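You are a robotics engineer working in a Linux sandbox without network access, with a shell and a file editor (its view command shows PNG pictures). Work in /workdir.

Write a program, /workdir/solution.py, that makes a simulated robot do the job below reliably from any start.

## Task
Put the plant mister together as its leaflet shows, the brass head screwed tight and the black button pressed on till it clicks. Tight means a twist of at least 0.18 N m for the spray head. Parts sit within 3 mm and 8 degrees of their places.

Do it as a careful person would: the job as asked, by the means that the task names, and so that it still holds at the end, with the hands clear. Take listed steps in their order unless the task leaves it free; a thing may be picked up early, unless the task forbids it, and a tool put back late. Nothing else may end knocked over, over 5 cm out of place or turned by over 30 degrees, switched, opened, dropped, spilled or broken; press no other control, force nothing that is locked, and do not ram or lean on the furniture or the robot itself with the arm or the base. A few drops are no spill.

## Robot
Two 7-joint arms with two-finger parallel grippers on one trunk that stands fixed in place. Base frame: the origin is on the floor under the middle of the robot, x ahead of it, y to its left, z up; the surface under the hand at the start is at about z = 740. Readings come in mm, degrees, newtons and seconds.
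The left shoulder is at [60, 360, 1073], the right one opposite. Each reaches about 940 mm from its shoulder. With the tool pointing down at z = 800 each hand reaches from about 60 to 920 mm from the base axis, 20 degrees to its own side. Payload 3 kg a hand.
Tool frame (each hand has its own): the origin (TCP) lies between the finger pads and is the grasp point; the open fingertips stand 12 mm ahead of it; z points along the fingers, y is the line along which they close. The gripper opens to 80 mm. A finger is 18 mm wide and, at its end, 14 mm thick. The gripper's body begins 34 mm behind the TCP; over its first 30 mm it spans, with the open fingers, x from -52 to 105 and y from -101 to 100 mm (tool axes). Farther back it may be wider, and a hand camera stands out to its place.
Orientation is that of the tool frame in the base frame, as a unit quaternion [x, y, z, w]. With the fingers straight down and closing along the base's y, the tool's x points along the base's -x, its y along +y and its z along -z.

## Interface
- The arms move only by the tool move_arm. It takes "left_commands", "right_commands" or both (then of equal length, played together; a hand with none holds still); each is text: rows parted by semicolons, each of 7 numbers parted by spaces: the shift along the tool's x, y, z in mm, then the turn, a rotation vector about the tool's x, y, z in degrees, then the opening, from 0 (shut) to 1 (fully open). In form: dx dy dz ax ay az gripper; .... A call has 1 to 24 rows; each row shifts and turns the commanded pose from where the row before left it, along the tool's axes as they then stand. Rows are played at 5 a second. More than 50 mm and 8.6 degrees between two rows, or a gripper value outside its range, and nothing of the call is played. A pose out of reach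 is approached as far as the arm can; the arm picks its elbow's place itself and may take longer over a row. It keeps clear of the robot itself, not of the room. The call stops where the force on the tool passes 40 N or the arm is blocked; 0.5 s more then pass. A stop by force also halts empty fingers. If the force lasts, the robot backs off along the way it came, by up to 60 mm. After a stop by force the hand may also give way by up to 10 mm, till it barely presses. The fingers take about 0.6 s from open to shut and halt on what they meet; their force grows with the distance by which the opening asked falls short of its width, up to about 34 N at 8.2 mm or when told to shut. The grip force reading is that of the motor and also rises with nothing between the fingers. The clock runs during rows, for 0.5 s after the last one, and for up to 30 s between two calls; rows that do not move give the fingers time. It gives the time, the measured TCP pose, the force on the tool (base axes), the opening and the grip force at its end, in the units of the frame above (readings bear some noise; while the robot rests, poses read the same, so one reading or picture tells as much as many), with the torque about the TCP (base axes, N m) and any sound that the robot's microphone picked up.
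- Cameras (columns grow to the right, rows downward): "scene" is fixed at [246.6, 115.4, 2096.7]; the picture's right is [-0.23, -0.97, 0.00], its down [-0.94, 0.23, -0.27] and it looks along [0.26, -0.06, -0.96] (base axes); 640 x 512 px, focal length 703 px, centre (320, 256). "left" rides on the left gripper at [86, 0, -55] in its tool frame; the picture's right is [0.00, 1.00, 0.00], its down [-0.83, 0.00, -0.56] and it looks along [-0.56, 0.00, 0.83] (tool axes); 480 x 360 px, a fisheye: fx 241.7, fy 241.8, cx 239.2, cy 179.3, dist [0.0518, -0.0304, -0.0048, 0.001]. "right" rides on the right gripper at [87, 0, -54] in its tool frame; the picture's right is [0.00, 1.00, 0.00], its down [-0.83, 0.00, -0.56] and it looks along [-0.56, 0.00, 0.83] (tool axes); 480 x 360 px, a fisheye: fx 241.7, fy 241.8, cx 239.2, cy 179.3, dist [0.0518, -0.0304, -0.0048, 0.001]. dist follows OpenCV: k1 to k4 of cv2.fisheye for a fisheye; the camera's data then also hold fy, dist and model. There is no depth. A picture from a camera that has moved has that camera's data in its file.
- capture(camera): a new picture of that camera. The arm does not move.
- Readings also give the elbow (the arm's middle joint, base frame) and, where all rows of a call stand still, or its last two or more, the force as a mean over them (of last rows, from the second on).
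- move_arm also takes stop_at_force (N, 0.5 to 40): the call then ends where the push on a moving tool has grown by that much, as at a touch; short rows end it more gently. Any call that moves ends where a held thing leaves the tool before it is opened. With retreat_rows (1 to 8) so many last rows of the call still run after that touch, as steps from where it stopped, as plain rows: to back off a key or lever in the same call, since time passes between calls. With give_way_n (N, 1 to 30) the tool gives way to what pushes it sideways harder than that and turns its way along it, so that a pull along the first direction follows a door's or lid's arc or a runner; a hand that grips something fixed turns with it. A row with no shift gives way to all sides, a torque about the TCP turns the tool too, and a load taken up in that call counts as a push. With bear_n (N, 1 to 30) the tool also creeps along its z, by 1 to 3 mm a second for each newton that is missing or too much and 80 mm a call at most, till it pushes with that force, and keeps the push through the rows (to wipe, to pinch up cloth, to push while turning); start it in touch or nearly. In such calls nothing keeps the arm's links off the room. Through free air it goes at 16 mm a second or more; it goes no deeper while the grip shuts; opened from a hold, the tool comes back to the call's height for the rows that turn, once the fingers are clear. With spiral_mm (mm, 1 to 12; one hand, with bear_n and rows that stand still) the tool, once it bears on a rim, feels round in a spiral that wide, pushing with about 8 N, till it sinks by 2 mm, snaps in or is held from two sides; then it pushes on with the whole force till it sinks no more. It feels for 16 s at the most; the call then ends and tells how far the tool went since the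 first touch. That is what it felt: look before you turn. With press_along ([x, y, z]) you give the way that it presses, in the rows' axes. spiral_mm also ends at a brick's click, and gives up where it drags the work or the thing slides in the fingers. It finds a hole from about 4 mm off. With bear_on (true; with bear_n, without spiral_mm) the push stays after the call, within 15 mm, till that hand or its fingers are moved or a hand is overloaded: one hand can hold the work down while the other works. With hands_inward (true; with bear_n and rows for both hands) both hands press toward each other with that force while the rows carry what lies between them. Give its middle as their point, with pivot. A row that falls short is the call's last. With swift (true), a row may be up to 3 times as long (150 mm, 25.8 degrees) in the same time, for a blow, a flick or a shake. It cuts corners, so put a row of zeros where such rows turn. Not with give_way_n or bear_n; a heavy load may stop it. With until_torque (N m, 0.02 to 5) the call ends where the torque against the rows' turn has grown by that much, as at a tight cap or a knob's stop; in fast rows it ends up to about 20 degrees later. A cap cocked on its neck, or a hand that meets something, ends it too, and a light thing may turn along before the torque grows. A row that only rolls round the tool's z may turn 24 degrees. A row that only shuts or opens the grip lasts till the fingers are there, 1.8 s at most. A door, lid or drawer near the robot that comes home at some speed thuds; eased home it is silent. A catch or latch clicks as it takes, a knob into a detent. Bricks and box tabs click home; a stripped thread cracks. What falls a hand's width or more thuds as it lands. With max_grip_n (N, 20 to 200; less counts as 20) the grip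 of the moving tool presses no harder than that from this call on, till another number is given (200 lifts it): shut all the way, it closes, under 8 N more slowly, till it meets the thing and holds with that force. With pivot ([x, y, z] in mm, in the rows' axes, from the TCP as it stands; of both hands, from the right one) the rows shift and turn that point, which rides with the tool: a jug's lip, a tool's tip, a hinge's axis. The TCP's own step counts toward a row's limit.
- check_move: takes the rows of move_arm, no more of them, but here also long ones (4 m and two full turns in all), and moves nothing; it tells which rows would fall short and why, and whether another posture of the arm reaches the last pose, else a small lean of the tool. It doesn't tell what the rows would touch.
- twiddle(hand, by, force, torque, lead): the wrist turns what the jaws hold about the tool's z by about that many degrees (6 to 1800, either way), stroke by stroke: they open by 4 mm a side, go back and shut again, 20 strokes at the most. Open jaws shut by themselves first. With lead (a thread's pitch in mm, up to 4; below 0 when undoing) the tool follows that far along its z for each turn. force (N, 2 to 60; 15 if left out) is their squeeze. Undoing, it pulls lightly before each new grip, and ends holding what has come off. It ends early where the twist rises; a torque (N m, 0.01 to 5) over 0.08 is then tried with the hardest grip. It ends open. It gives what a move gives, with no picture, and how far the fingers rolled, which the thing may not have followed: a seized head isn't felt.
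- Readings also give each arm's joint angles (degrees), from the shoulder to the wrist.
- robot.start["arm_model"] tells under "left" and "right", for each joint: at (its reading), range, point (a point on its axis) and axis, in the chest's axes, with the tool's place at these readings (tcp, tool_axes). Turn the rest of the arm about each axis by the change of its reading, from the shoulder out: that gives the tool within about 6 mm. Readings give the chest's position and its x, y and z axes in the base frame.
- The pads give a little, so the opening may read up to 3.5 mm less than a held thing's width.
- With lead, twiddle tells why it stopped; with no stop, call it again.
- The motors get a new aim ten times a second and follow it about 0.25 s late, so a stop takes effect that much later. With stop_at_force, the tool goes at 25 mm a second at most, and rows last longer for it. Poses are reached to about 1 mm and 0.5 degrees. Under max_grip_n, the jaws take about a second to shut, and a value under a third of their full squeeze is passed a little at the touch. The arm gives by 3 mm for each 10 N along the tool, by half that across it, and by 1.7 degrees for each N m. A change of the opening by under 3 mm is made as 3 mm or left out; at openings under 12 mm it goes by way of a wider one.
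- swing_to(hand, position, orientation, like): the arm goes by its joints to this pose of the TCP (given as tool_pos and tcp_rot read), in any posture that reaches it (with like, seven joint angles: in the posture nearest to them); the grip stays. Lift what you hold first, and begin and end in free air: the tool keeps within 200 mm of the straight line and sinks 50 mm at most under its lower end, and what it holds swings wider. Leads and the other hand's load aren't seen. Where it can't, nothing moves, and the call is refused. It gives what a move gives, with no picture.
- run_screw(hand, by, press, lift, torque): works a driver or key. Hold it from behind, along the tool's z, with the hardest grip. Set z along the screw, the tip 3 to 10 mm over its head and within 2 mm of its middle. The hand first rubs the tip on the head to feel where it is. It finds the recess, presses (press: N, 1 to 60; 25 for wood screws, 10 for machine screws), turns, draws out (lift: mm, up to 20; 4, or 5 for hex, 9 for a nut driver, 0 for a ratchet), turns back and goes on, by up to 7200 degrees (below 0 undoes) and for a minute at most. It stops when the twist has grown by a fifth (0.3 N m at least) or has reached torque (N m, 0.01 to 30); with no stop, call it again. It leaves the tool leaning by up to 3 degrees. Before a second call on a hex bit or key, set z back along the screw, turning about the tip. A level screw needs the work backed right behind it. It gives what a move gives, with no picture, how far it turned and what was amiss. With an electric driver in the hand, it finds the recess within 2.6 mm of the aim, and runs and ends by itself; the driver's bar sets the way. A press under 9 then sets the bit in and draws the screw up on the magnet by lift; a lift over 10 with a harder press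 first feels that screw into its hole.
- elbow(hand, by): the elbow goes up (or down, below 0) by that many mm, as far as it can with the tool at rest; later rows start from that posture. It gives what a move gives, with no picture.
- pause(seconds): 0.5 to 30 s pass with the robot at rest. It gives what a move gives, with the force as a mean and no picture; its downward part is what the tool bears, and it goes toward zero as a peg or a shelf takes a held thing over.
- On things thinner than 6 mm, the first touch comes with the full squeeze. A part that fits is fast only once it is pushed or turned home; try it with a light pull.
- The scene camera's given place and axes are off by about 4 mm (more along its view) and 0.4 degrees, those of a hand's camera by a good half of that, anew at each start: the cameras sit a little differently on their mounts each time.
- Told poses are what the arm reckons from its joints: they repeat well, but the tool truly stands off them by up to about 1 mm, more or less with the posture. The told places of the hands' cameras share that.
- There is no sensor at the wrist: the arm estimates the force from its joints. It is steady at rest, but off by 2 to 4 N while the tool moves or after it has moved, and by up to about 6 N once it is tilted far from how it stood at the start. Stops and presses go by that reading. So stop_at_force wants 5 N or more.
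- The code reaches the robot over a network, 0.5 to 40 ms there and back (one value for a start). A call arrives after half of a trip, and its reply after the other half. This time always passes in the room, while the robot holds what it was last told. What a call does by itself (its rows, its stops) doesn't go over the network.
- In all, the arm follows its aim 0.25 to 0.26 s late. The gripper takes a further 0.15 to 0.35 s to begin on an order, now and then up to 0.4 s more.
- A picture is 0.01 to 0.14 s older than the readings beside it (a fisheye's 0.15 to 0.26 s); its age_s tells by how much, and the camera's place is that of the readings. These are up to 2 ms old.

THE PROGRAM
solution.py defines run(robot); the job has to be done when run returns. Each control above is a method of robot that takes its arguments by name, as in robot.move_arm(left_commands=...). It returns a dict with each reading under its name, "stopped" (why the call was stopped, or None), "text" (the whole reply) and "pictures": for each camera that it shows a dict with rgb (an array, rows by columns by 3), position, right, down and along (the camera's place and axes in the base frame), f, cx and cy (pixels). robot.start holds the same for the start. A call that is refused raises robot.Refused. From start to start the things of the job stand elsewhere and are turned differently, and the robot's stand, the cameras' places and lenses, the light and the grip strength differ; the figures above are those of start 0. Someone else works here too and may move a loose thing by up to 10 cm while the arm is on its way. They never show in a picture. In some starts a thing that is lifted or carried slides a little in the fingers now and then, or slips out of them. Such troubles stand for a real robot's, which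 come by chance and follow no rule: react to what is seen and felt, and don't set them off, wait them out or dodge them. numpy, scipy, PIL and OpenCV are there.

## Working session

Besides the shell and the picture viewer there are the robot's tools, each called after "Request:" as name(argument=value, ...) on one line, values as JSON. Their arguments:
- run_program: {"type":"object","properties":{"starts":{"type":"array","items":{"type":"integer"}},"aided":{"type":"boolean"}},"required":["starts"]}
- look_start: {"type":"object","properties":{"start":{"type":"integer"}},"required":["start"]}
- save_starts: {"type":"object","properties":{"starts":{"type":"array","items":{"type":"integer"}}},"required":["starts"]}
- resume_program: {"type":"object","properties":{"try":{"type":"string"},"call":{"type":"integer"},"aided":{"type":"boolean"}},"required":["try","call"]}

Start 0 reads:
time: 0.0
left_tool_pos: [477.2, 245.5, 1044.1]
left_tcp_rot: [0.0, 1.0, 0.0, 0.0]
left_force: [0.0, 0.0, 0.0]
left_moment: [0.0, 0.0, 0.0]
left_width: 80.0
left_gripper_force: 0.1
left_joint angles: [7.3, -18.2, 7.7, 142.2, 2.9, 55.9, 13.1]
left_elbow: [38.0, 351.9, 1399.0]
right_tool_pos: [485.5, -245.4, 1026.6]
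right_tcp_rot: [0.0, 1.0, 0.0, -0.001]
right_force: [0.0, 0.0, 0.0]
right_moment: [0.0, 0.0, 0.0]
right_width: 80.0
right_gripper_force: 0.1
right_joint angles: [5.6, -15.4, 9.3, 142.3, 3.1, 53.0, 12.7]
right_elbow: [52.9, -347.2, 1399.0]
chest position: [-0.0, -0.0, 1073.1]
chest axes: [[1.0, 0.0, 0.0], [0.0, 1.0, 0.0], [0.0, 0.0, 1.0]]
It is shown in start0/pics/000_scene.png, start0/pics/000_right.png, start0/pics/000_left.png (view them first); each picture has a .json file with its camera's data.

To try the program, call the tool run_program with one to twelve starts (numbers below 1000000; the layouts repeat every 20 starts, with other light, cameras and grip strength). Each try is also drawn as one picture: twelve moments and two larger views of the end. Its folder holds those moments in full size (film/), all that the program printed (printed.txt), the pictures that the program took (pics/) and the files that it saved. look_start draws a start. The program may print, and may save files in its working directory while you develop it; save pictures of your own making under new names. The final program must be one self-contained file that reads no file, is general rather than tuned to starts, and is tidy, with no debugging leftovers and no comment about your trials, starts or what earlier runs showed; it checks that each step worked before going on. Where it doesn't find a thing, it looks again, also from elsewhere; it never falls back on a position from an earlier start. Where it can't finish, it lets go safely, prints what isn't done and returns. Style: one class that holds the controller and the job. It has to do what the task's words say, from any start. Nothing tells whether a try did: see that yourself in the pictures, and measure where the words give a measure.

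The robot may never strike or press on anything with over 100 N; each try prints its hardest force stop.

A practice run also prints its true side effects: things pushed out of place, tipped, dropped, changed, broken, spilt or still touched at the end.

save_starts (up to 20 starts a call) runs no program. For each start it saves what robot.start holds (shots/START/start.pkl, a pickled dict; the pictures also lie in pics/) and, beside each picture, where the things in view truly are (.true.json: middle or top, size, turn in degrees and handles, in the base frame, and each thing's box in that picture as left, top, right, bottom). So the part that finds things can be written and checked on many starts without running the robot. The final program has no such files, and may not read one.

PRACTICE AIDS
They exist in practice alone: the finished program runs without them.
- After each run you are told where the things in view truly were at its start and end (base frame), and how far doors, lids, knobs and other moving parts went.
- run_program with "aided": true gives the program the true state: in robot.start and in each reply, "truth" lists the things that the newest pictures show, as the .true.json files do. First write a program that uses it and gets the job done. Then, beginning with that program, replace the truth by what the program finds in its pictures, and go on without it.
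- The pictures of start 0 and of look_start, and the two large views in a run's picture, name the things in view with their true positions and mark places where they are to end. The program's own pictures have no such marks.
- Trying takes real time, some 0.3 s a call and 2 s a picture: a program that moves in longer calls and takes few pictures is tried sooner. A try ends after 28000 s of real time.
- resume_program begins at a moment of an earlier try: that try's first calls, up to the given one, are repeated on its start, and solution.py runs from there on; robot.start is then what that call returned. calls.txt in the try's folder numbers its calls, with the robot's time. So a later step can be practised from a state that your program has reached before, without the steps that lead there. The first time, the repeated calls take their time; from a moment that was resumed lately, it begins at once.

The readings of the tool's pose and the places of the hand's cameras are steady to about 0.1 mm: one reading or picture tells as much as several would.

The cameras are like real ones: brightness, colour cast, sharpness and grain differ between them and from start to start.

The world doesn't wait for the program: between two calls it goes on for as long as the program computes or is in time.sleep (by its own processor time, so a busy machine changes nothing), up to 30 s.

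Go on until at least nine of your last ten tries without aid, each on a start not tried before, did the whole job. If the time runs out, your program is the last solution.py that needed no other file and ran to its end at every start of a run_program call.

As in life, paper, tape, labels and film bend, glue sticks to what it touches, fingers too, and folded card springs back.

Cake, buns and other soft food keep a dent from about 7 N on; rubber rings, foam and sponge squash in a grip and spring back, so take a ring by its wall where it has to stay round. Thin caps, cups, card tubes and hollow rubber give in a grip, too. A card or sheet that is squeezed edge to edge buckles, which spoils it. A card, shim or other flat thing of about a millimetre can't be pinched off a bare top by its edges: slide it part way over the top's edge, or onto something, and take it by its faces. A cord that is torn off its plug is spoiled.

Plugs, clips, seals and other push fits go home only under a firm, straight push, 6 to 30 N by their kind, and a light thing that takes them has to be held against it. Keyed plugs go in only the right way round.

```bash
cd /workdir; ls -laR . | head -60; for f in start0/pics/*.json; do echo $f; cat $f; echo; done; nproc; python3 -c "import cv2, numpy, scipy, sys; print(cv2.__version__, numpy.__version__, scipy.__version__, sys.version)"
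```

```text
.:
total 16
drwxr-xr-x  4 agent agent 4096 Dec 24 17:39 .
drwxr-xr-x 22 root  root  4096 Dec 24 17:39 ..
drwxr-xr-x  2 agent agent 4096 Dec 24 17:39 pics
drwxr-xr-x  3 agent agent 4096 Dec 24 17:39 start0

./pics:
total 8
drwxr-xr-x 2 agent agent 4096 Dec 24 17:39 .
drwxr-xr-x 4 agent agent 4096 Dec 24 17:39 ..

./start0:
total 12
drwxr-xr-x 3 agent agent 4096 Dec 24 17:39 .
drwxr-xr-x 4 agent agent 4096 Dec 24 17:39 ..
drwxr-xr-x 2 agent agent 4096 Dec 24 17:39 pics

./start0/pics:
total 1084
drwxr-xr-x 2 agent agent   4096 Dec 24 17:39 .
drwxr-xr-x 3 agent agent   4096 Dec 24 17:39 ..
-rw-r--r-- 1 agent agent    266 Jan  1  1970 000_left.json
-rw-r--r-- 1 agent agent 235097 Jan  1  1970 000_left.png
-rw-r--r-- 1 agent agent    269 Jan  1  1970 000_right.json
-rw-r--r-- 1 agent agent 299302 Jan  1  1970 000_right.png
-rw-r--r-- 1 agent agent    197 Jan  1  1970 000_scene.json
-rw-r--r-- 1 agent agent 545696 Jan  1  1970 000_scene.png
start0/pics/000_left.json
{"position": [391.8, 246.4, 1099.7], "right": [-0.0008, 1.0, 0.0006], "down": [0.827, 0.0004, 0.5621], "along": [0.5621, 0.001, -0.827], "f": 241.7, "cx": 239.2, "cy": 179.3, "fy": 241.8, "dist": [0.0518, -0.0304, -0.0048, 0.001], "model": "fisheye", "age_s": 0.215}
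start0/pics/000_right.json
{"position": [399.8, -243.8, 1080.6], "right": [0.0003, 1.0, 0.0006], "down": [0.8274, -0.0006, 0.5617], "along": [0.5617, 0.0004, -0.8274], "f": 241.7, "cx": 239.2, "cy": 179.3, "fy": 241.8, "dist": [0.0518, -0.0304, -0.0048, 0.001], "model": "fisheye", "age_s": 0.22}
start0/pics/000_scene.json
{"position": [246.6, 115.4, 2096.7], "right": [-0.2339, -0.9723, 0.0], "down": [-0.9371, 0.2255, -0.2666], "along": [0.2592, -0.0624, -0.9638], "f": 703.4, "cx": 320.0, "cy": 256.0, "age_s": 0.126}
2
4.12.0 2.3.5 1.16.1 3.13.15 (main, Aug  5 2026, 12:25:43) [GCC 15.3.0]
```

View /workdir/start0/pics/000_scene.png

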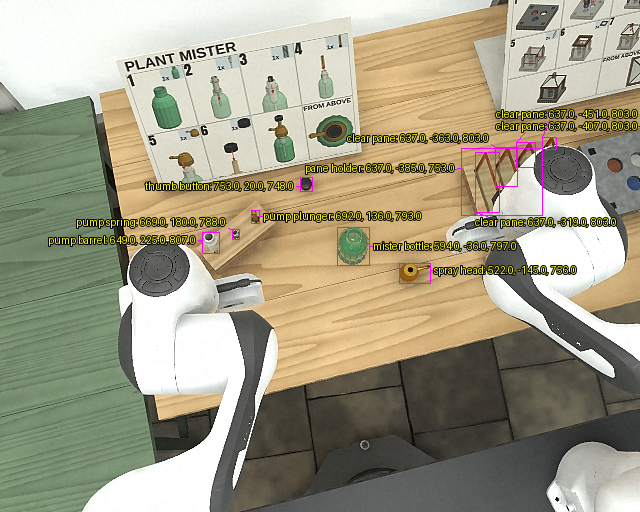

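View /workdir/start0/pics/000_left.png

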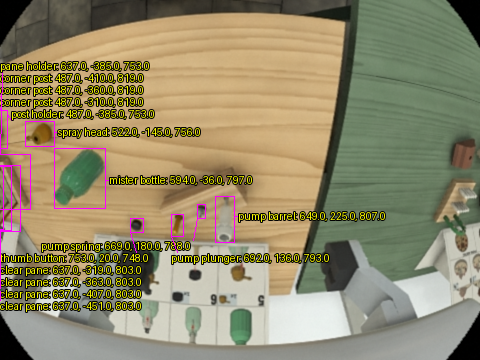

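View /workdir/start0/pics/000_right.png

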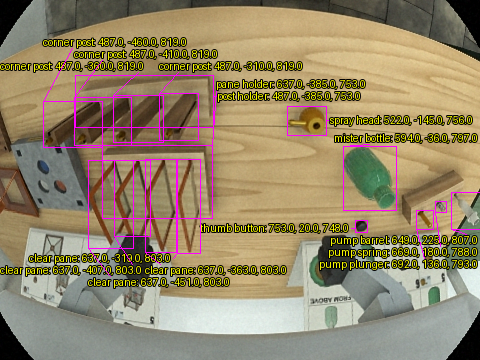

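Request:
save_starts(starts=[0,1,2,3,4,5,6,7,8,9,10,11,12,13,14,15,16,17,18,19])

```text
shots/0: start.pkl, pics/000_scene.true.json, pics/000_right.true.json, pics/000_left.true.json
shots/1: start.pkl, pics/000_scene.true.json, pics/000_right.true.json, pics/000_left.true.json
shots/2: start.pkl, pics/000_scene.true.json, pics/000_right.true.json, pics/000_left.true.json
shots/3: start.pkl, pics/000_scene.true.json, pics/000_right.true.json, pics/000_left.true.json
shots/4: start.pkl, pics/000_scene.true.json, pics/000_right.true.json, pics/000_left.true.json
shots/5: start.pkl, pics/000_scene.true.json, pics/000_right.true.json, pics/000_left.true.json
shots/6: start.pkl, pics/000_scene.true.json, pics/000_right.true.json, pics/000_left.true.json
shots/7: start.pkl, pics/000_scene.true.json, pics/000_right.true.json, pics/000_left.true.json
shots/8: start.pkl, pics/000_scene.true.json, pics/000_right.true.json, pics/000_left.true.json
shots/9: start.pkl, pics/000_scene.true.json, pics/000_right.true.json, pics/000_left.true.json
shots/10: start.pkl, pics/000_scene.true.json, pics/000_right.true.json, pics/000_left.true.json
shots/11: start.pkl, pics/000_scene.true.json, pics/000_right.true.json, pics/000_left.true.json
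shots/12: start.pkl, pics/000_scene.true.json, pics/000_right.true.json, pics/000_left.true.json
shots/13: start.pkl, pics/000_scene.true.json, pics/000_right.true.json, pics/000_left.true.json
shots/14: start.pkl, pics/000_scene.true.json, pics/000_right.true.json, pics/000_left.true.json
shots/15: start.pkl, pics/000_scene.true.json, pics/000_right.true.json, pics/000_left.true.json
shots/16: start.pkl, pics/000_scene.true.json, pics/000_right.true.json, pics/000_left.true.json
shots/17: start.pkl, pics/000_scene.true.json, pics/000_right.true.json, pics/000_left.true.json
shots/18: start.pkl, pics/000_scene.true.json, pics/000_right.true.json, pics/000_left.true.json
shots/19: start.pkl, pics/000_scene.true.json, pics/000_right.true.json, pics/000_left.true.json
```

```bash
cd /workdir; ls -R shots/0; cat shots/0/pics/000_scene.true.json; echo; python3 -c "
import pickle
d=pickle.load(open('shots/0/start.pkl','rb'))
for k,v in d.items():
    if k=='pictures':
        for c,p in v.items(): print(c,{a:(b.shape if a=='rgb' else b) for a,b in p.items()})
    else: print(k,':',v)
"
```

```text
shots/0:
pics
start.pkl

shots/0/pics:
000_left.json
000_left.png
000_left.true.json
000_right.json
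000_right.png
000_right.true.json
000_scene.json
000_scene.png
000_scene.true.json
{"time_s": 0.0, "things": [{"name": "mister bottle", "centre": [594.0, -36.0, 797.0], "size": [58.0, 58.0, 115.0], "yaw": 178.0, "tilt": 0, "foot_top_z": [740.0, 855.0], "box": [337, 227, 369, 265]}, {"name": "pump barrel", "centre": [649.0, 225.0, 807.0], "size": [27.0, 27.0, 122.0], "yaw": -63.0, "tilt": 2, "foot_top_z": [746.0, 868.0], "box": [202, 232, 219, 253]}, {"name": "pump spring", "centre": [669.0, 180.0, 788.0], "size": [12.0, 12.0, 32.0], "yaw": -63.0, "tilt": 0, "foot_top_z": [772.0, 804.0], "box": [232, 229, 239, 239]}, {"name": "pump plunger", "centre": [692.0, 136.0, 793.0], "size": [12.0, 12.0, 62.0], "yaw": -63.0, "tilt": 0, "foot_top_z": [762.0, 824.0], "box": [251, 210, 259, 223]}, {"name": "spray head", "centre": [522.0, -145.0, 756.0], "size": [59.0, 37.0, 32.0], "yaw": 89.0, "tilt": 0, "foot_top_z": [740.0, 772.0], "box": [399, 263, 430, 283]}, {"name": "thumb button", "centre": [753.0, 20.0, 748.0], "size": [25.0, 25.0, 15.0], "yaw": -58.0, "tilt": 0, "foot_top_z": [740.0, 755.0], "box": [300, 177, 312, 191]}, {"name": "corner post", "centre": [487.0, -310.0, 819.0], "size": [18.0, 18.0, 140.0], "yaw": 0.0, "tilt": 0, "foot_top_z": [748.0, 889.0]}, {"name": "corner post", "centre": [487.0, -360.0, 819.0], "size": [18.0, 18.0, 140.0], "yaw": -90.0, "tilt": 0, "foot_top_z": [748.0, 889.0]}, {"name": "corner post", "centre": [487.0, -410.0, 819.0], "size": [18.0, 18.0, 140.0], "yaw": -90.0, "tilt": 0, "foot_top_z": [748.0, 889.0]}, {"name": "clear pane", "centre": [637.0, -319.0, 803.0], "size": [110.0, 3.0, 110.0], "yaw": 0.0, "tilt": 0, "foot_top_z": [748.0, 858.0], "box": [475, 152, 499, 212]}, {"name": "clear pane", "centre": [637.0, -363.0, 803.0], "size": [110.0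, 3.0, 110.0], "yaw": 0.0, "tilt": 0, "foot_top_z": [748.0, 858.0], "box": [495, 147, 517, 186]}, {"name": "corner post", "centre": [487.0, -460.0, 819.0], "size": [18.0, 18.0, 140.0], "yaw": 180.0, "tilt": 0, "foot_top_z": [748.0, 889.0]}, {"name": "post holder", "centre": [487.0, -385.0, 753.0], "size": [200.0, 56.0, 26.0], "yaw": -90.0, "tilt": 0, "foot_top_z": [740.0, 766.0]}, {"name": "clear pane", "centre": [637.0, -407.0, 803.0], "size": [110.0, 3.0, 110.0], "yaw": 0.0, "tilt": 0, "foot_top_z": [748.0, 858.0], "box": [516, 142, 535, 167]}, {"name": "clear pane", "centre": [637.0, -451.0, 803.0], "size": [110.0, 3.0, 110.0], "yaw": 0.0, "tilt": 0, "foot_top_z": [748.0, 858.0], "box": [542, 137, 556, 149]}, {"name": "pane holder", "centre": [637.0, -385.0, 753.0], "size": [176.0, 136.0, 26.0], "yaw": -90.0, "tilt": 0, "foot_top_z": [740.0, 766.0], "box": [461, 148, 542, 215]}]}
stopped : None
text : time: 0.0
left_tool_pos: [477.2, 245.5, 1044.1]
left_tcp_rot: [0.0, 1.0, 0.0, 0.0]
left_force: [0.0, 0.0, 0.0]
left_moment: [0.0, 0.0, 0.0]
left_width: 80.0
left_gripper_force: 0.1
left_joint angles: [7.3, -18.2, 7.7, 142.2, 2.9, 55.9, 13.1]
left_elbow: [38.0, 351.9, 1399.0]
right_tool_pos: [485.5, -245.4, 1026.6]
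right_tcp_rot: [0.0, 1.0, 0.0, -0.001]
right_force: [0.0, 0.0, 0.0]
right_moment: [0.0, 0.0, 0.0]
right_width: 80.0
right_gripper_force: 0.1
right_joint angles: [5.6, -15.4, 9.3, 142.3, 3.1, 53.0, 12.7]
right_elbow: [52.9, -347.2, 1399.0]
chest position: [-0.0, -0.0, 1073.1]
chest axes: [[1.0, 0.0, 0.0], [0.0, 1.0, 0.0], [0.0, 0.0, 1.0]]
time : 0.0
left_tool_pos : [477.2, 245.5, 1044.1]
left_tcp_rot : [0.0, 1.0, 0.0, 0.0]
left_force : [0.0, 0.0, 0.0]
left_moment : [0.0, 0.0, 0.0]
left_width : 80.0
left_gripper_force : 0.1
left_joint angles : [7.3, -18.2, 7.7, 142.2, 2.9, 55.9, 13.1]
left_elbow : [38.0, 351.9, 1399.0]
right_tool_pos : [485.5, -245.4, 1026.6]
right_tcp_rot : [0.0, 1.0, 0.0, -0.001]
right_force : [0.0, 0.0, 0.0]
right_moment : [0.0, 0.0, 0.0]
right_width : 80.0
right_gripper_force : 0.1
right_joint angles : [5.6, -15.4, 9.3, 142.3, 3.1, 53.0, 12.7]
right_elbow : [52.9, -347.2, 1399.0]
chest position : [-0.0, -0.0, 1073.1]
chest axes : [[1.0, 0.0, 0.0], [0.0, 1.0, 0.0], [0.0, 0.0, 1.0]]
scene {'position': array([ 246.6,  115.4, 2096.7]), 'right': array([-0.2339, -0.9723,  0.    ]), 'down': array([-0.9371,  0.2255, -0.2666]), 'along': array([ 0.2592, -0.0624, -0.9638]), 'f': 703.4, 'cx': 320.0, 'cy': 256.0, 'age_s': 0.126, 'rgb': (512, 640, 3)}
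right {'position': array([ 399.8, -243.8, 1080.6]), 'right': array([3.e-04, 1.e+00, 6.e-04]), 'down': array([ 8.274e-01, -6.000e-04,  5.617e-01]), 'along': array([ 5.617e-01,  4.000e-04, -8.274e-01]), 'f': 241.7, 'cx': 239.2, 'cy': 179.3, 'fy': 241.8, 'dist': array([ 0.0518, -0.0304, -0.0048,  0.001 ]), 'model': 'fisheye', 'age_s': 0.22, 'rgb': (360, 480, 3)}
left {'position': array([ 391.8,  246.4, 1099.7]), 'right': array([-8.e-04,  1.e+00,  6.e-04]), 'down': array([8.270e-01, 4.000e-04, 5.621e-01]), 'along': array([ 0.5621,  0.001 , -0.827 ]), 'f': 241.7, 'cx': 239.2, 'cy': 179.3, 'fy': 241.8, 'dist': array([ 0.0518, -0.0304, -0.0048,  0.001 ]), 'model': 'fisheye', 'age_s': 0.215, 'rgb': (360, 480, 3)}
arm_model : {'left': {'at': [7.32, -18.16, 7.75, 142.22, 2.92, 55.85, 13.09], 'range': [[-164.0, 164.0], [-99.0, 99.0], [-164.0, 164.0], [6.0, 174.0], [-164.0, 164.0], [-33.0, 179.0], [-209.0, 119.0]], 'point': [[60.0, 360.0, 0.0], [60.0, 360.0, 0.0], [-37.7, 372.5, 300.3], [37.9, 351.6, 325.7], [391.6, 265.4, 178.2], [391.6, 265.4, 178.2], [477.2, 245.5, 71.1]], 'axis': [[0.0, 0.0, -1.0], [0.1273, 0.9919, 0.0], [0.3092, -0.0397, -0.9502], [0.2533, 0.9665, 0.042], [-0.8059, 0.1868, 0.5618], [0.2257, 0.9742, -0.0001], [0.0006, 0.0, 1.0]], 'slides': [False, False, False, False, False, False, False], 'tcp': [477.2, 245.5, -28.9], 'tool_axes': [[-1.0, -0.0007, 0.0006], [-0.0007, 1.0, 0.0], [-0.0006, 0.0, -1.0]]}, 'right': {'at': [5.61, -15.37, 9.27, 142.29, 3.09, 53.0, 12.72], 'range': [[-164.0, 164.0], [-99.0, 99.0], [-164.0, 164.0], [6.0, 174.0], [-164.0, 164.0], [-33.0, 179.0], [-209.0, 119.0]], 'point': [[60.0, -360.0, 0.0], [60.0, -360.0, 0.0], [-23.4, -368.2, 304.7], [53.5, -347.3, 326.3], [399.8, -264.7, 160.6], [399.8, -264.7, 160.6], [485.6, -245.4, 53.5]], 'axis':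 [[0.0, 0.0, 1.0], [-0.0978, 0.9952, 0.0], [-0.2639, -0.0259, 0.9642], [-0.251, 0.967, -0.0427], [0.7784, 0.1755, -0.6027], [-0.2197, 0.9756, 0.0003], [-0.0011, 0.0, -1.0]], 'slides': [False, False, False, False, False, False, False], 'tcp': [485.5, -245.4, -46.5], 'tool_axes': [[-1.0, 0.0005, 0.0011], [0.0005, 1.0, 0.0], [-0.0011, 0.0, -1.0]]}}
```

```bash
cd /workdir; python3 -c "
import json,pickle
for s in range(20):
    seen={}
    for c in ['scene','left','right']:
        d=json.load(open(f'shots/{s}/pics/000_{c}.true.json'))
        for t in d['things']:
            seen.setdefault(t['name'],t)
    p=pickle.load(open(f'shots/{s}/start.pkl','rb'))
    print(s,p['left_tool_pos'],p['right_tool_pos'],p['chest position'],p['pictures']['scene']['position'],p['pictures']['scene']['f'])
    for n,t in seen.items():
        if n in ['mister bottle','pump barrel','pump spring','pump plunger','spray head','thumb button']:
            print('   ',n,t['centre'],t['size'],t['yaw'],t['tilt'],t['foot_top_z'])
    print('    others',[n for n in seen if n not in ['mister bottle','pump barrel','pump spring','pump plunger','spray head','thumb button']])
"
python3 -c "
from PIL import Image
for k in range(0,20,4):
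    im=Image.new('RGB',(1280,1024))
    for i in range(4):
        im.paste(Image.open(f'/workdir/shots/{k+i}/pics/000_scene.png'),((i%2)*640,(i//2)*512))
    im.save(f'/tmp/sc{k}.png')
im=Image.open('/workdir/shots/0/pics/000_scene.png').crop((110,10,370,200)).resize((1300,950),Image.LANCZOS); im.save('/tmp/leaf.png')
"
```

```text
0 [477.2, 245.5, 1044.1] [485.5, -245.4, 1026.6] [-0.0, -0.0, 1073.1] [ 246.6  115.4 2096.7] 703.4
    mister bottle [594.0, -36.0, 797.0] [58.0, 58.0, 115.0] 178.0 0 [740.0, 855.0]
    pump barrel [649.0, 225.0, 807.0] [27.0, 27.0, 122.0] -63.0 2 [746.0, 868.0]
    pump spring [669.0, 180.0, 788.0] [12.0, 12.0, 32.0] -63.0 0 [772.0, 804.0]
    pump plunger [692.0, 136.0, 793.0] [12.0, 12.0, 62.0] -63.0 0 [762.0, 824.0]
    spray head [522.0, -145.0, 756.0] [59.0, 37.0, 32.0] 89.0 0 [740.0, 772.0]
    thumb button [753.0, 20.0, 748.0] [25.0, 25.0, 15.0] -58.0 0 [740.0, 755.0]
    others ['corner post', 'clear pane', 'post holder', 'pane holder']
1 [495.7, 376.2, 1044.6] [504.0, -108.6, 1106.4] [0.0, 0.1, 1072.8] [ 388.8  161.  1761.2] 630.3
    mister bottle [600.0, 149.0, 797.0] [58.0, 58.0, 115.0] -120.0 0 [740.0, 855.0]
    pump barrel [724.0, 272.0, 807.0] [27.0, 27.0, 122.0] -70.0 2 [746.0, 868.0]
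    pump spring [739.0, 225.0, 788.0] [12.0, 12.0, 32.0] -70.0 0 [772.0, 804.0]
    pump plunger [756.0, 178.0, 793.0] [12.0, 12.0, 62.0] -70.0 0 [762.0, 824.0]
    spray head [722.0, -47.0, 756.0] [59.0, 37.0, 32.0] -161.0 0 [740.0, 772.0]
    thumb button [789.0, -202.0, 748.0] [25.0, 25.0, 15.0] -87.0 0 [740.0, 755.0]
    others ['corner post', 'pump parts holder']
2 [479.1, 75.8, 1030.5] [403.9, -335.5, 1034.1] [-0.0, -0.0, 1072.9] [ 367.4 -132.  1714.8] 703.4
    mister bottle [626.0, -205.0, 797.0] [58.0, 58.0, 115.0] -109.0 0 [740.0, 855.0]
    pump barrel [649.0, -22.0, 807.0] [27.0, 27.0, 122.0] -86.0 2 [746.0, 868.0]
    pump spring [651.0, -71.0, 788.0] [12.0, 12.0, 32.0] -86.0 0 [772.0, 804.0]
    pump plunger [654.0, -121.0, 793.0] [12.0, 12.0, 62.0] -86.0 0 [762.0, 824.0]
    spray head [550.0, -299.0, 756.0] [59.0, 37.0, 32.0] 178.0 0 [740.0, 772.0]
    thumb button [561.0, -68.0, 748.0] [25.0, 25.0, 15.0] 161.0 0 [740.0, 755.0]
    others ['corner post', 'pump parts holder', 'clear pane', 'post holder', 'pane holder']
3 [614.8, 295.7, 1074.3] [489.5, -156.8, 1035.2] [-0.3, -0.0, 1073.0] [ 104.1  578.4 1446.7] 703.4
    mister bottle [487.0, 132.0, 797.0] [58.0, 58.0, 115.0] 14.0 0 [740.0, 855.0]
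    pump barrel [667.0, 137.0, 807.0] [27.0, 27.0, 122.0] -105.0 2 [746.0, 868.0]
    pump spring [653.0, 89.0, 788.0] [12.0, 12.0, 32.0] -105.0 0 [772.0, 804.0]
    pump plunger [640.0, 41.0, 793.0] [12.0, 12.0, 62.0] -105.0 0 [762.0, 824.0]
    spray head [691.0, -55.0, 756.0] [59.0, 37.0, 32.0] -86.0 0 [740.0, 772.0]
    thumb button [650.0, -134.0, 748.0] [25.0, 25.0, 15.0] 70.0 0 [740.0, 755.0]
    others ['corner post', 'clear pane', 'pump parts holder', 'post holder', 'pane holder']
4 [634.5, 237.2, 1047.7] [558.6, -171.1, 1066.5] [-0.1, 0.1, 1073.0] [ 112.2  604.2 1118.9] 703.4
    mister bottle [685.0, 141.0, 797.0] [58.0, 58.0, 115.0] -60.0 0 [740.0, 855.0]
    pump barrel [646.0, 41.0, 807.0] [27.0, 27.0, 122.0] -108.0 2 [746.0, 868.0]
    pump spring [629.0, -5.0, 788.0] [12.0, 12.0, 32.0] -108.0 0 [772.0, 804.0]
    pump plunger [614.0, -53.0, 793.0] [12.0, 12.0, 62.0] -108.0 0 [762.0, 824.0]
    spray head [668.0, -158.0, 756.0] [59.0, 37.0, 32.0] 61.0 0 [740.0, 772.0]
    thumb button [447.0, -66.0, 748.0] [25.0, 25.0, 15.0] 96.0 0 [740.0, 755.0]
    others ['pump parts holder', 'corner post', 'clear pane', 'mister leaflet']
5 [530.2, 394.4, 1044.2] [571.9, -101.9, 1058.1] [-0.1, -0.1, 1073.0] [ 323.1  204.1 1789.7] 603.3
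    mister bottle [473.0, 183.0, 797.0] [58.0, 58.0, 115.0] -9.0 0 [740.0, 855.0]
    pump barrel [639.0, 121.0, 807.0] [27.0, 27.0, 122.0] -86.0 2 [746.0, 868.0]
    pump spring [641.0, 72.0, 788.0] [12.0, 12.0, 32.0] -86.0 0 [772.0, 804.0]
    pump plunger [645.0, 22.0, 793.0] [12.0, 12.0, 62.0] -86.0 0 [762.0, 824.0]
    spray head [484.0, 13.0, 756.0] [59.0, 37.0, 32.0] 171.0 0 [740.0, 772.0]
    thumb button [558.0, -37.0, 748.0] [25.0, 25.0, 15.0] 146.0 0 [740.0, 755.0]
    others ['pump parts holder', 'corner post', 'clear pane', 'mister leaflet']
6 [618.0, 286.8, 1052.0] [611.3, -248.8, 1075.7] [0.1, 0.1, 1072.8] [ 288.9  221.5 1738.8] 703.4
    mister bottle [500.0, -18.0, 797.0] [58.0, 58.0, 115.0] 111.0 0 [740.0, 855.0]
    pump barrel [648.0, 117.0, 807.0] [27.0, 27.0, 122.0] -113.0 2 [746.0, 868.0]
    pump spring [628.0, 72.0, 788.0] [12.0, 12.0, 32.0] -113.0 0 [772.0, 804.0]
    pump plunger [608.0, 26.0, 793.0] [12.0, 12.0, 62.0] -113.0 0 [762.0, 824.0]
    spray head [534.0, -124.0, 756.0] [59.0, 37.0, 32.0] -167.0 0 [740.0, 772.0]
    thumb button [593.0, -258.0, 748.0] [25.0, 25.0, 15.0] 31.0 0 [740.0, 755.0]
    others ['clear pane', 'corner post', 'pump parts holder', 'mister leaflet', 'pane holder']
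7 [408.3, 46.1, 1112.0] [536.6, -331.4, 1027.2] [-0.1, -0.1, 1073.0] [ 398.4  139.9 1673.4] 680.4
    mister bottle [598.0, -101.0, 797.0] [58.0, 58.0, 115.0] 15.0 0 [740.0, 855.0]
    pump barrel [519.0, 89.0, 807.0] [27.0, 27.0, 122.0] -67.0 2 [746.0, 868.0]
    pump spring [536.0, 43.0, 788.0] [12.0, 12.0, 32.0] -67.0 0 [772.0, 804.0]
    pump plunger [555.0, -3.0, 793.0] [12.0, 12.0, 62.0] -67.0 0 [762.0, 824.0]
    spray head [640.0, -324.0, 756.0] [59.0, 37.0, 32.0] 3.0 0 [740.0, 772.0]
    thumb button [711.0, -131.0, 748.0] [25.0, 25.0, 15.0] -47.0 0 [740.0, 755.0]
    others ['corner post', 'clear pane', 'post holder', 'pane holder']
8 [571.7, 256.9, 1056.0] [602.9, -181.4, 1018.1] [-0.0, -0.0, 1073.0] [ 345.1  -14.9 1719.3] 537.2
    mister bottle [668.0, 62.0, 797.0] [58.0, 58.0, 115.0] -125.0 0 [740.0, 855.0]
    pump barrel [741.0, 259.0, 807.0] [27.0, 27.0, 122.0] -105.0 2 [746.0, 868.0]
    pump spring [727.0, 212.0, 788.0] [12.0, 12.0, 32.0] -105.0 0 [772.0, 804.0]
    pump plunger [714.0, 164.0, 793.0] [12.0, 12.0, 62.0] -105.0 0 [762.0, 824.0]
    spray head [531.0, -107.0, 756.0] [59.0, 37.0, 32.0] -113.0 0 [740.0, 772.0]
    thumb button [577.0, -3.0, 748.0] [25.0, 25.0, 15.0] -99.0 0 [740.0, 755.0]
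    others ['corner post', 'clear pane', 'pump parts holder', 'post holder', 'pane holder']
9 [509.0, 95.1, 1119.6] [530.4, -439.0, 1081.3] [0.0, 0.1, 1072.9] [ 383.3  -26.9 1762.4] 575.3
    mister bottle [654.0, -205.0, 797.0] [58.0, 58.0, 115.0] -36.0 0 [740.0, 855.0]
    pump barrel [507.0, 82.0, 807.0] [27.0, 27.0, 122.0] -114.0 2 [746.0, 868.0]
    pump spring [486.0, 37.0, 788.0] [12.0, 12.0, 32.0] -114.0 0 [772.0, 804.0]
    pump plunger [466.0, -8.0, 793.0] [12.0, 12.0, 62.0] -114.0 0 [762.0, 824.0]
    spray head [594.0, -298.0, 756.0] [59.0, 37.0, 32.0] -28.0 0 [740.0, 772.0]
    thumb button [614.0, 7.0, 748.0] [25.0, 25.0, 15.0] -119.0 0 [740.0, 755.0]
    others ['corner post', 'clear pane', 'post holder', 'pane holder']
10 [499.8, 248.3, 1127.1] [518.7, -192.3, 1020.7] [-0.0, -0.2, 1072.8] [ 435.4 -199.7 1702. ] 626.7
    mister bottle [670.0, 92.0, 797.0] [58.0, 58.0, 115.0] 178.0 0 [740.0, 855.0]
    pump barrel [593.0, 268.0, 807.0] [27.0, 27.0, 122.0] -64.0 2 [746.0, 868.0]
    pump spring [614.0, 223.0, 788.0] [12.0, 12.0, 32.0] -64.0 0 [772.0, 804.0]
    pump plunger [636.0, 178.0, 793.0] [12.0, 12.0, 62.0] -64.0 0 [762.0, 824.0]
    spray head [733.0, -164.0, 756.0] [59.0, 37.0, 32.0] 79.0 0 [740.0, 772.0]
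    thumb button [756.0, -10.0, 748.0] [25.0, 25.0, 15.0] -79.0 0 [740.0, 755.0]
    others ['corner post', 'clear pane', 'post holder', 'pump parts holder', 'pane holder']
11 [513.4, 199.2, 1078.9] [539.9, -221.2, 1072.4] [-0.0, -0.1, 1073.0] [ 365.    -3.7 1713.4] 594.1
    mister bottle [547.0, -19.0, 797.0] [58.0, 58.0, 115.0] 141.0 0 [740.0, 855.0]
    pump barrel [578.0, 205.0, 807.0] [27.0, 27.0, 122.0] -69.0 2 [746.0, 868.0]
    pump spring [594.0, 158.0, 788.0] [12.0, 12.0, 32.0] -69.0 0 [772.0, 804.0]
    pump plunger [612.0, 111.0, 793.0] [12.0, 12.0, 62.0] -69.0 0 [762.0, 824.0]
    spray head [633.0, -123.0, 756.0] [59.0, 37.0, 32.0] -65.0 0 [740.0, 772.0]
    thumb button [683.0, -38.0, 748.0] [25.0, 25.0, 15.0] 54.0 0 [740.0, 755.0]
    others ['corner post', 'pump parts holder', 'clear pane', 'post holder', 'pane holder']
12 [485.9, 257.4, 1065.1] [555.1, -227.1, 1112.7] [0.1, 0.0, 1073.0] [ 351.2   60.8 1758.5] 615.5
    mister bottle [563.0, 17.0, 797.0] [58.0, 58.0, 115.0] 175.0 0 [740.0, 855.0]
    pump barrel [757.0, 162.0, 807.0] [27.0, 27.0, 122.0] -90.0 2 [746.0, 868.0]
    pump spring [756.0, 113.0, 788.0] [12.0, 12.0, 32.0] -90.0 0 [772.0, 804.0]
    pump plunger [755.0, 63.0, 793.0] [12.0, 12.0, 62.0] -90.0 0 [762.0, 824.0]
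    spray head [607.0, -97.0, 756.0] [59.0, 37.0, 32.0] 12.0 0 [740.0, 772.0]
    thumb button [617.0, -174.0, 748.0] [25.0, 25.0, 15.0] 175.0 0 [740.0, 755.0]
    others ['corner post', 'clear pane', 'pump parts holder', 'post holder']
13 [678.6, 154.6, 1025.6] [547.3, -270.0, 1122.7] [0.0, -0.0, 1073.1] [ 486.  -222.2 1705.8] 600.1
    mister bottle [611.0, -92.0, 797.0] [58.0, 58.0, 115.0] 124.0 0 [740.0, 855.0]
    pump barrel [780.0, 151.0, 807.0] [27.0, 27.0, 122.0] -109.0 2 [746.0, 868.0]
    pump spring [763.0, 105.0, 788.0] [12.0, 12.0, 32.0] -109.0 0 [772.0, 804.0]
    pump plunger [747.0, 57.0, 793.0] [12.0, 12.0, 62.0] -109.0 0 [762.0, 824.0]
    spray head [786.0, -256.0, 756.0] [59.0, 37.0, 32.0] 15.0 0 [740.0, 772.0]
    thumb button [774.0, -132.0, 748.0] [25.0, 25.0, 15.0] 98.0 0 [740.0, 755.0]
    others ['pump parts holder', 'corner post', 'mister leaflet', 'clear pane']
14 [617.1, 186.2, 1100.2] [473.6, -299.6, 1080.1] [-0.0, 0.1, 1072.8] [ 276.5 -149.2 1724.3] 624.2
    mister bottle [537.0, -45.0, 797.0] [58.0, 58.0, 115.0] 9.0 0 [740.0, 855.0]
    pump barrel [724.0, 162.0, 807.0] [27.0, 27.0, 122.0] -78.0 2 [746.0, 868.0]
    pump spring [732.0, 114.0, 788.0] [12.0, 12.0, 32.0] -78.0 0 [772.0, 804.0]
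    pump plunger [742.0, 65.0, 793.0] [12.0, 12.0, 62.0] -78.0 0 [762.0, 824.0]
    spray head [595.0, -218.0, 756.0] [59.0, 37.0, 32.0] 157.0 0 [740.0, 772.0]
    thumb button [630.0, -56.0, 748.0] [25.0, 25.0, 15.0] 60.0 0 [740.0, 755.0]
    others ['corner post', 'pump parts holder', 'post holder', 'clear pane']
15 [580.1, 190.2, 1084.1] [554.0, -317.1, 1029.9] [-0.1, -0.1, 1073.0] [ 352.2 -121.6 1725.8] 703.4
    mister bottle [689.0, -19.0, 797.0] [58.0, 58.0, 115.0] -167.0 0 [740.0, 855.0]
    pump barrel [524.0, 114.0, 807.0] [27.0, 27.0, 122.0] -61.0 2 [746.0, 868.0]
    pump spring [546.0, 70.0, 788.0] [12.0, 12.0, 32.0] -61.0 0 [772.0, 804.0]
    pump plunger [570.0, 26.0, 793.0] [12.0, 12.0, 62.0] -61.0 0 [762.0, 824.0]
    spray head [638.0, -122.0, 756.0] [59.0, 37.0, 32.0] 43.0 0 [740.0, 772.0]
    thumb button [689.0, -265.0, 748.0] [25.0, 25.0, 15.0] 136.0 0 [740.0, 755.0]
    others ['corner post', 'clear pane', 'pump parts holder', 'post holder', 'pane holder']
16 [557.9, 123.0, 1113.4] [473.8, -240.9, 1043.0] [0.0, -0.2, 1073.0] [ 297.   -42.8 1678.1] 703.4
    mister bottle [641.0, -79.0, 797.0] [58.0, 58.0, 115.0] 94.0 0 [740.0, 855.0]
    pump barrel [608.0, 119.0, 807.0] [27.0, 27.0, 122.0] -71.0 2 [746.0, 868.0]
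    pump spring [622.0, 72.0, 788.0] [12.0, 12.0, 32.0] -71.0 0 [772.0, 804.0]
    pump plunger [638.0, 25.0, 793.0] [12.0, 12.0, 62.0] -71.0 0 [762.0, 824.0]
    spray head [562.0, -169.0, 756.0] [59.0, 37.0, 32.0] -2.0 0 [740.0, 772.0]
    thumb button [668.0, -194.0, 748.0] [25.0, 25.0, 15.0] -159.0 0 [740.0, 755.0]
    others ['corner post', 'pump parts holder', 'clear pane', 'post holder', 'mister leaflet']
17 [575.6, 216.0, 1122.6] [629.1, -198.6, 1061.4] [-0.1, -0.1, 1073.0] [ 307.4  -55.3 1675.4] 683.3
    mister bottle [630.0, 21.0, 797.0] [58.0, 58.0, 115.0] 145.0 0 [740.0, 855.0]
    pump barrel [666.0, 222.0, 807.0] [27.0, 27.0, 122.0] -90.0 2 [746.0, 868.0]
    pump spring [665.0, 173.0, 788.0] [12.0, 12.0, 32.0] -90.0 0 [772.0, 804.0]
    pump plunger [665.0, 123.0, 793.0] [12.0, 12.0, 62.0] -90.0 0 [762.0, 824.0]
    spray head [591.0, -155.0, 756.0] [59.0, 37.0, 32.0] 54.0 0 [740.0, 772.0]
    thumb button [555.0, -4.0, 748.0] [25.0, 25.0, 15.0] 27.0 0 [740.0, 755.0]
    others ['clear pane', 'corner post', 'pump parts holder', 'mister leaflet', 'pane holder']
18 [458.9, 404.8, 1050.3] [569.5, -94.3, 1094.6] [-0.0, 0.0, 1072.8] [ 426.3 -172.4 1762.6] 703.4
    mister bottle [699.0, 241.0, 797.0] [58.0, 58.0, 115.0] -89.0 0 [740.0, 855.0]
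    pump barrel [602.0, 214.0, 807.0] [27.0, 27.0, 122.0] -87.0 2 [746.0, 868.0]
    pump spring [603.0, 165.0, 788.0] [12.0, 12.0, 32.0] -87.0 0 [772.0, 804.0]
    pump plunger [605.0, 115.0, 793.0] [12.0, 12.0, 62.0] -87.0 0 [762.0, 824.0]
    spray head [641.0, 47.0, 756.0] [59.0, 37.0, 32.0] 1.0 0 [740.0, 772.0]
    thumb button [703.0, -295.0, 748.0] [25.0, 25.0, 15.0] 118.0 0 [740.0, 755.0]
    others ['pump parts holder', 'corner post']
19 [595.4, 130.5, 1094.6] [469.0, -370.7, 1022.3] [0.1, 0.1, 1072.9] [ 434.7 -125.2 1682. ] 703.4
    mister bottle [701.0, -335.0, 797.0] [58.0, 58.0, 115.0] 27.0 0 [740.0, 855.0]
    pump barrel [665.0, 38.0, 807.0] [27.0, 27.0, 122.0] -72.0 2 [746.0, 868.0]
    pump spring [678.0, -9.0, 788.0] [12.0, 12.0, 32.0] -72.0 0 [772.0, 804.0]
    pump plunger [694.0, -57.0, 793.0] [12.0, 12.0, 62.0] -72.0 0 [762.0, 824.0]
    spray head [773.0, 71.0, 756.0] [59.0, 37.0, 32.0] 100.0 0 [740.0, 772.0]
    thumb button [683.0, -183.0, 748.0] [25.0, 25.0, 15.0] 83.0 0 [740.0, 755.0]
    others ['corner post', 'post holder', 'clear pane', 'pump parts holder', 'pane holder']
```

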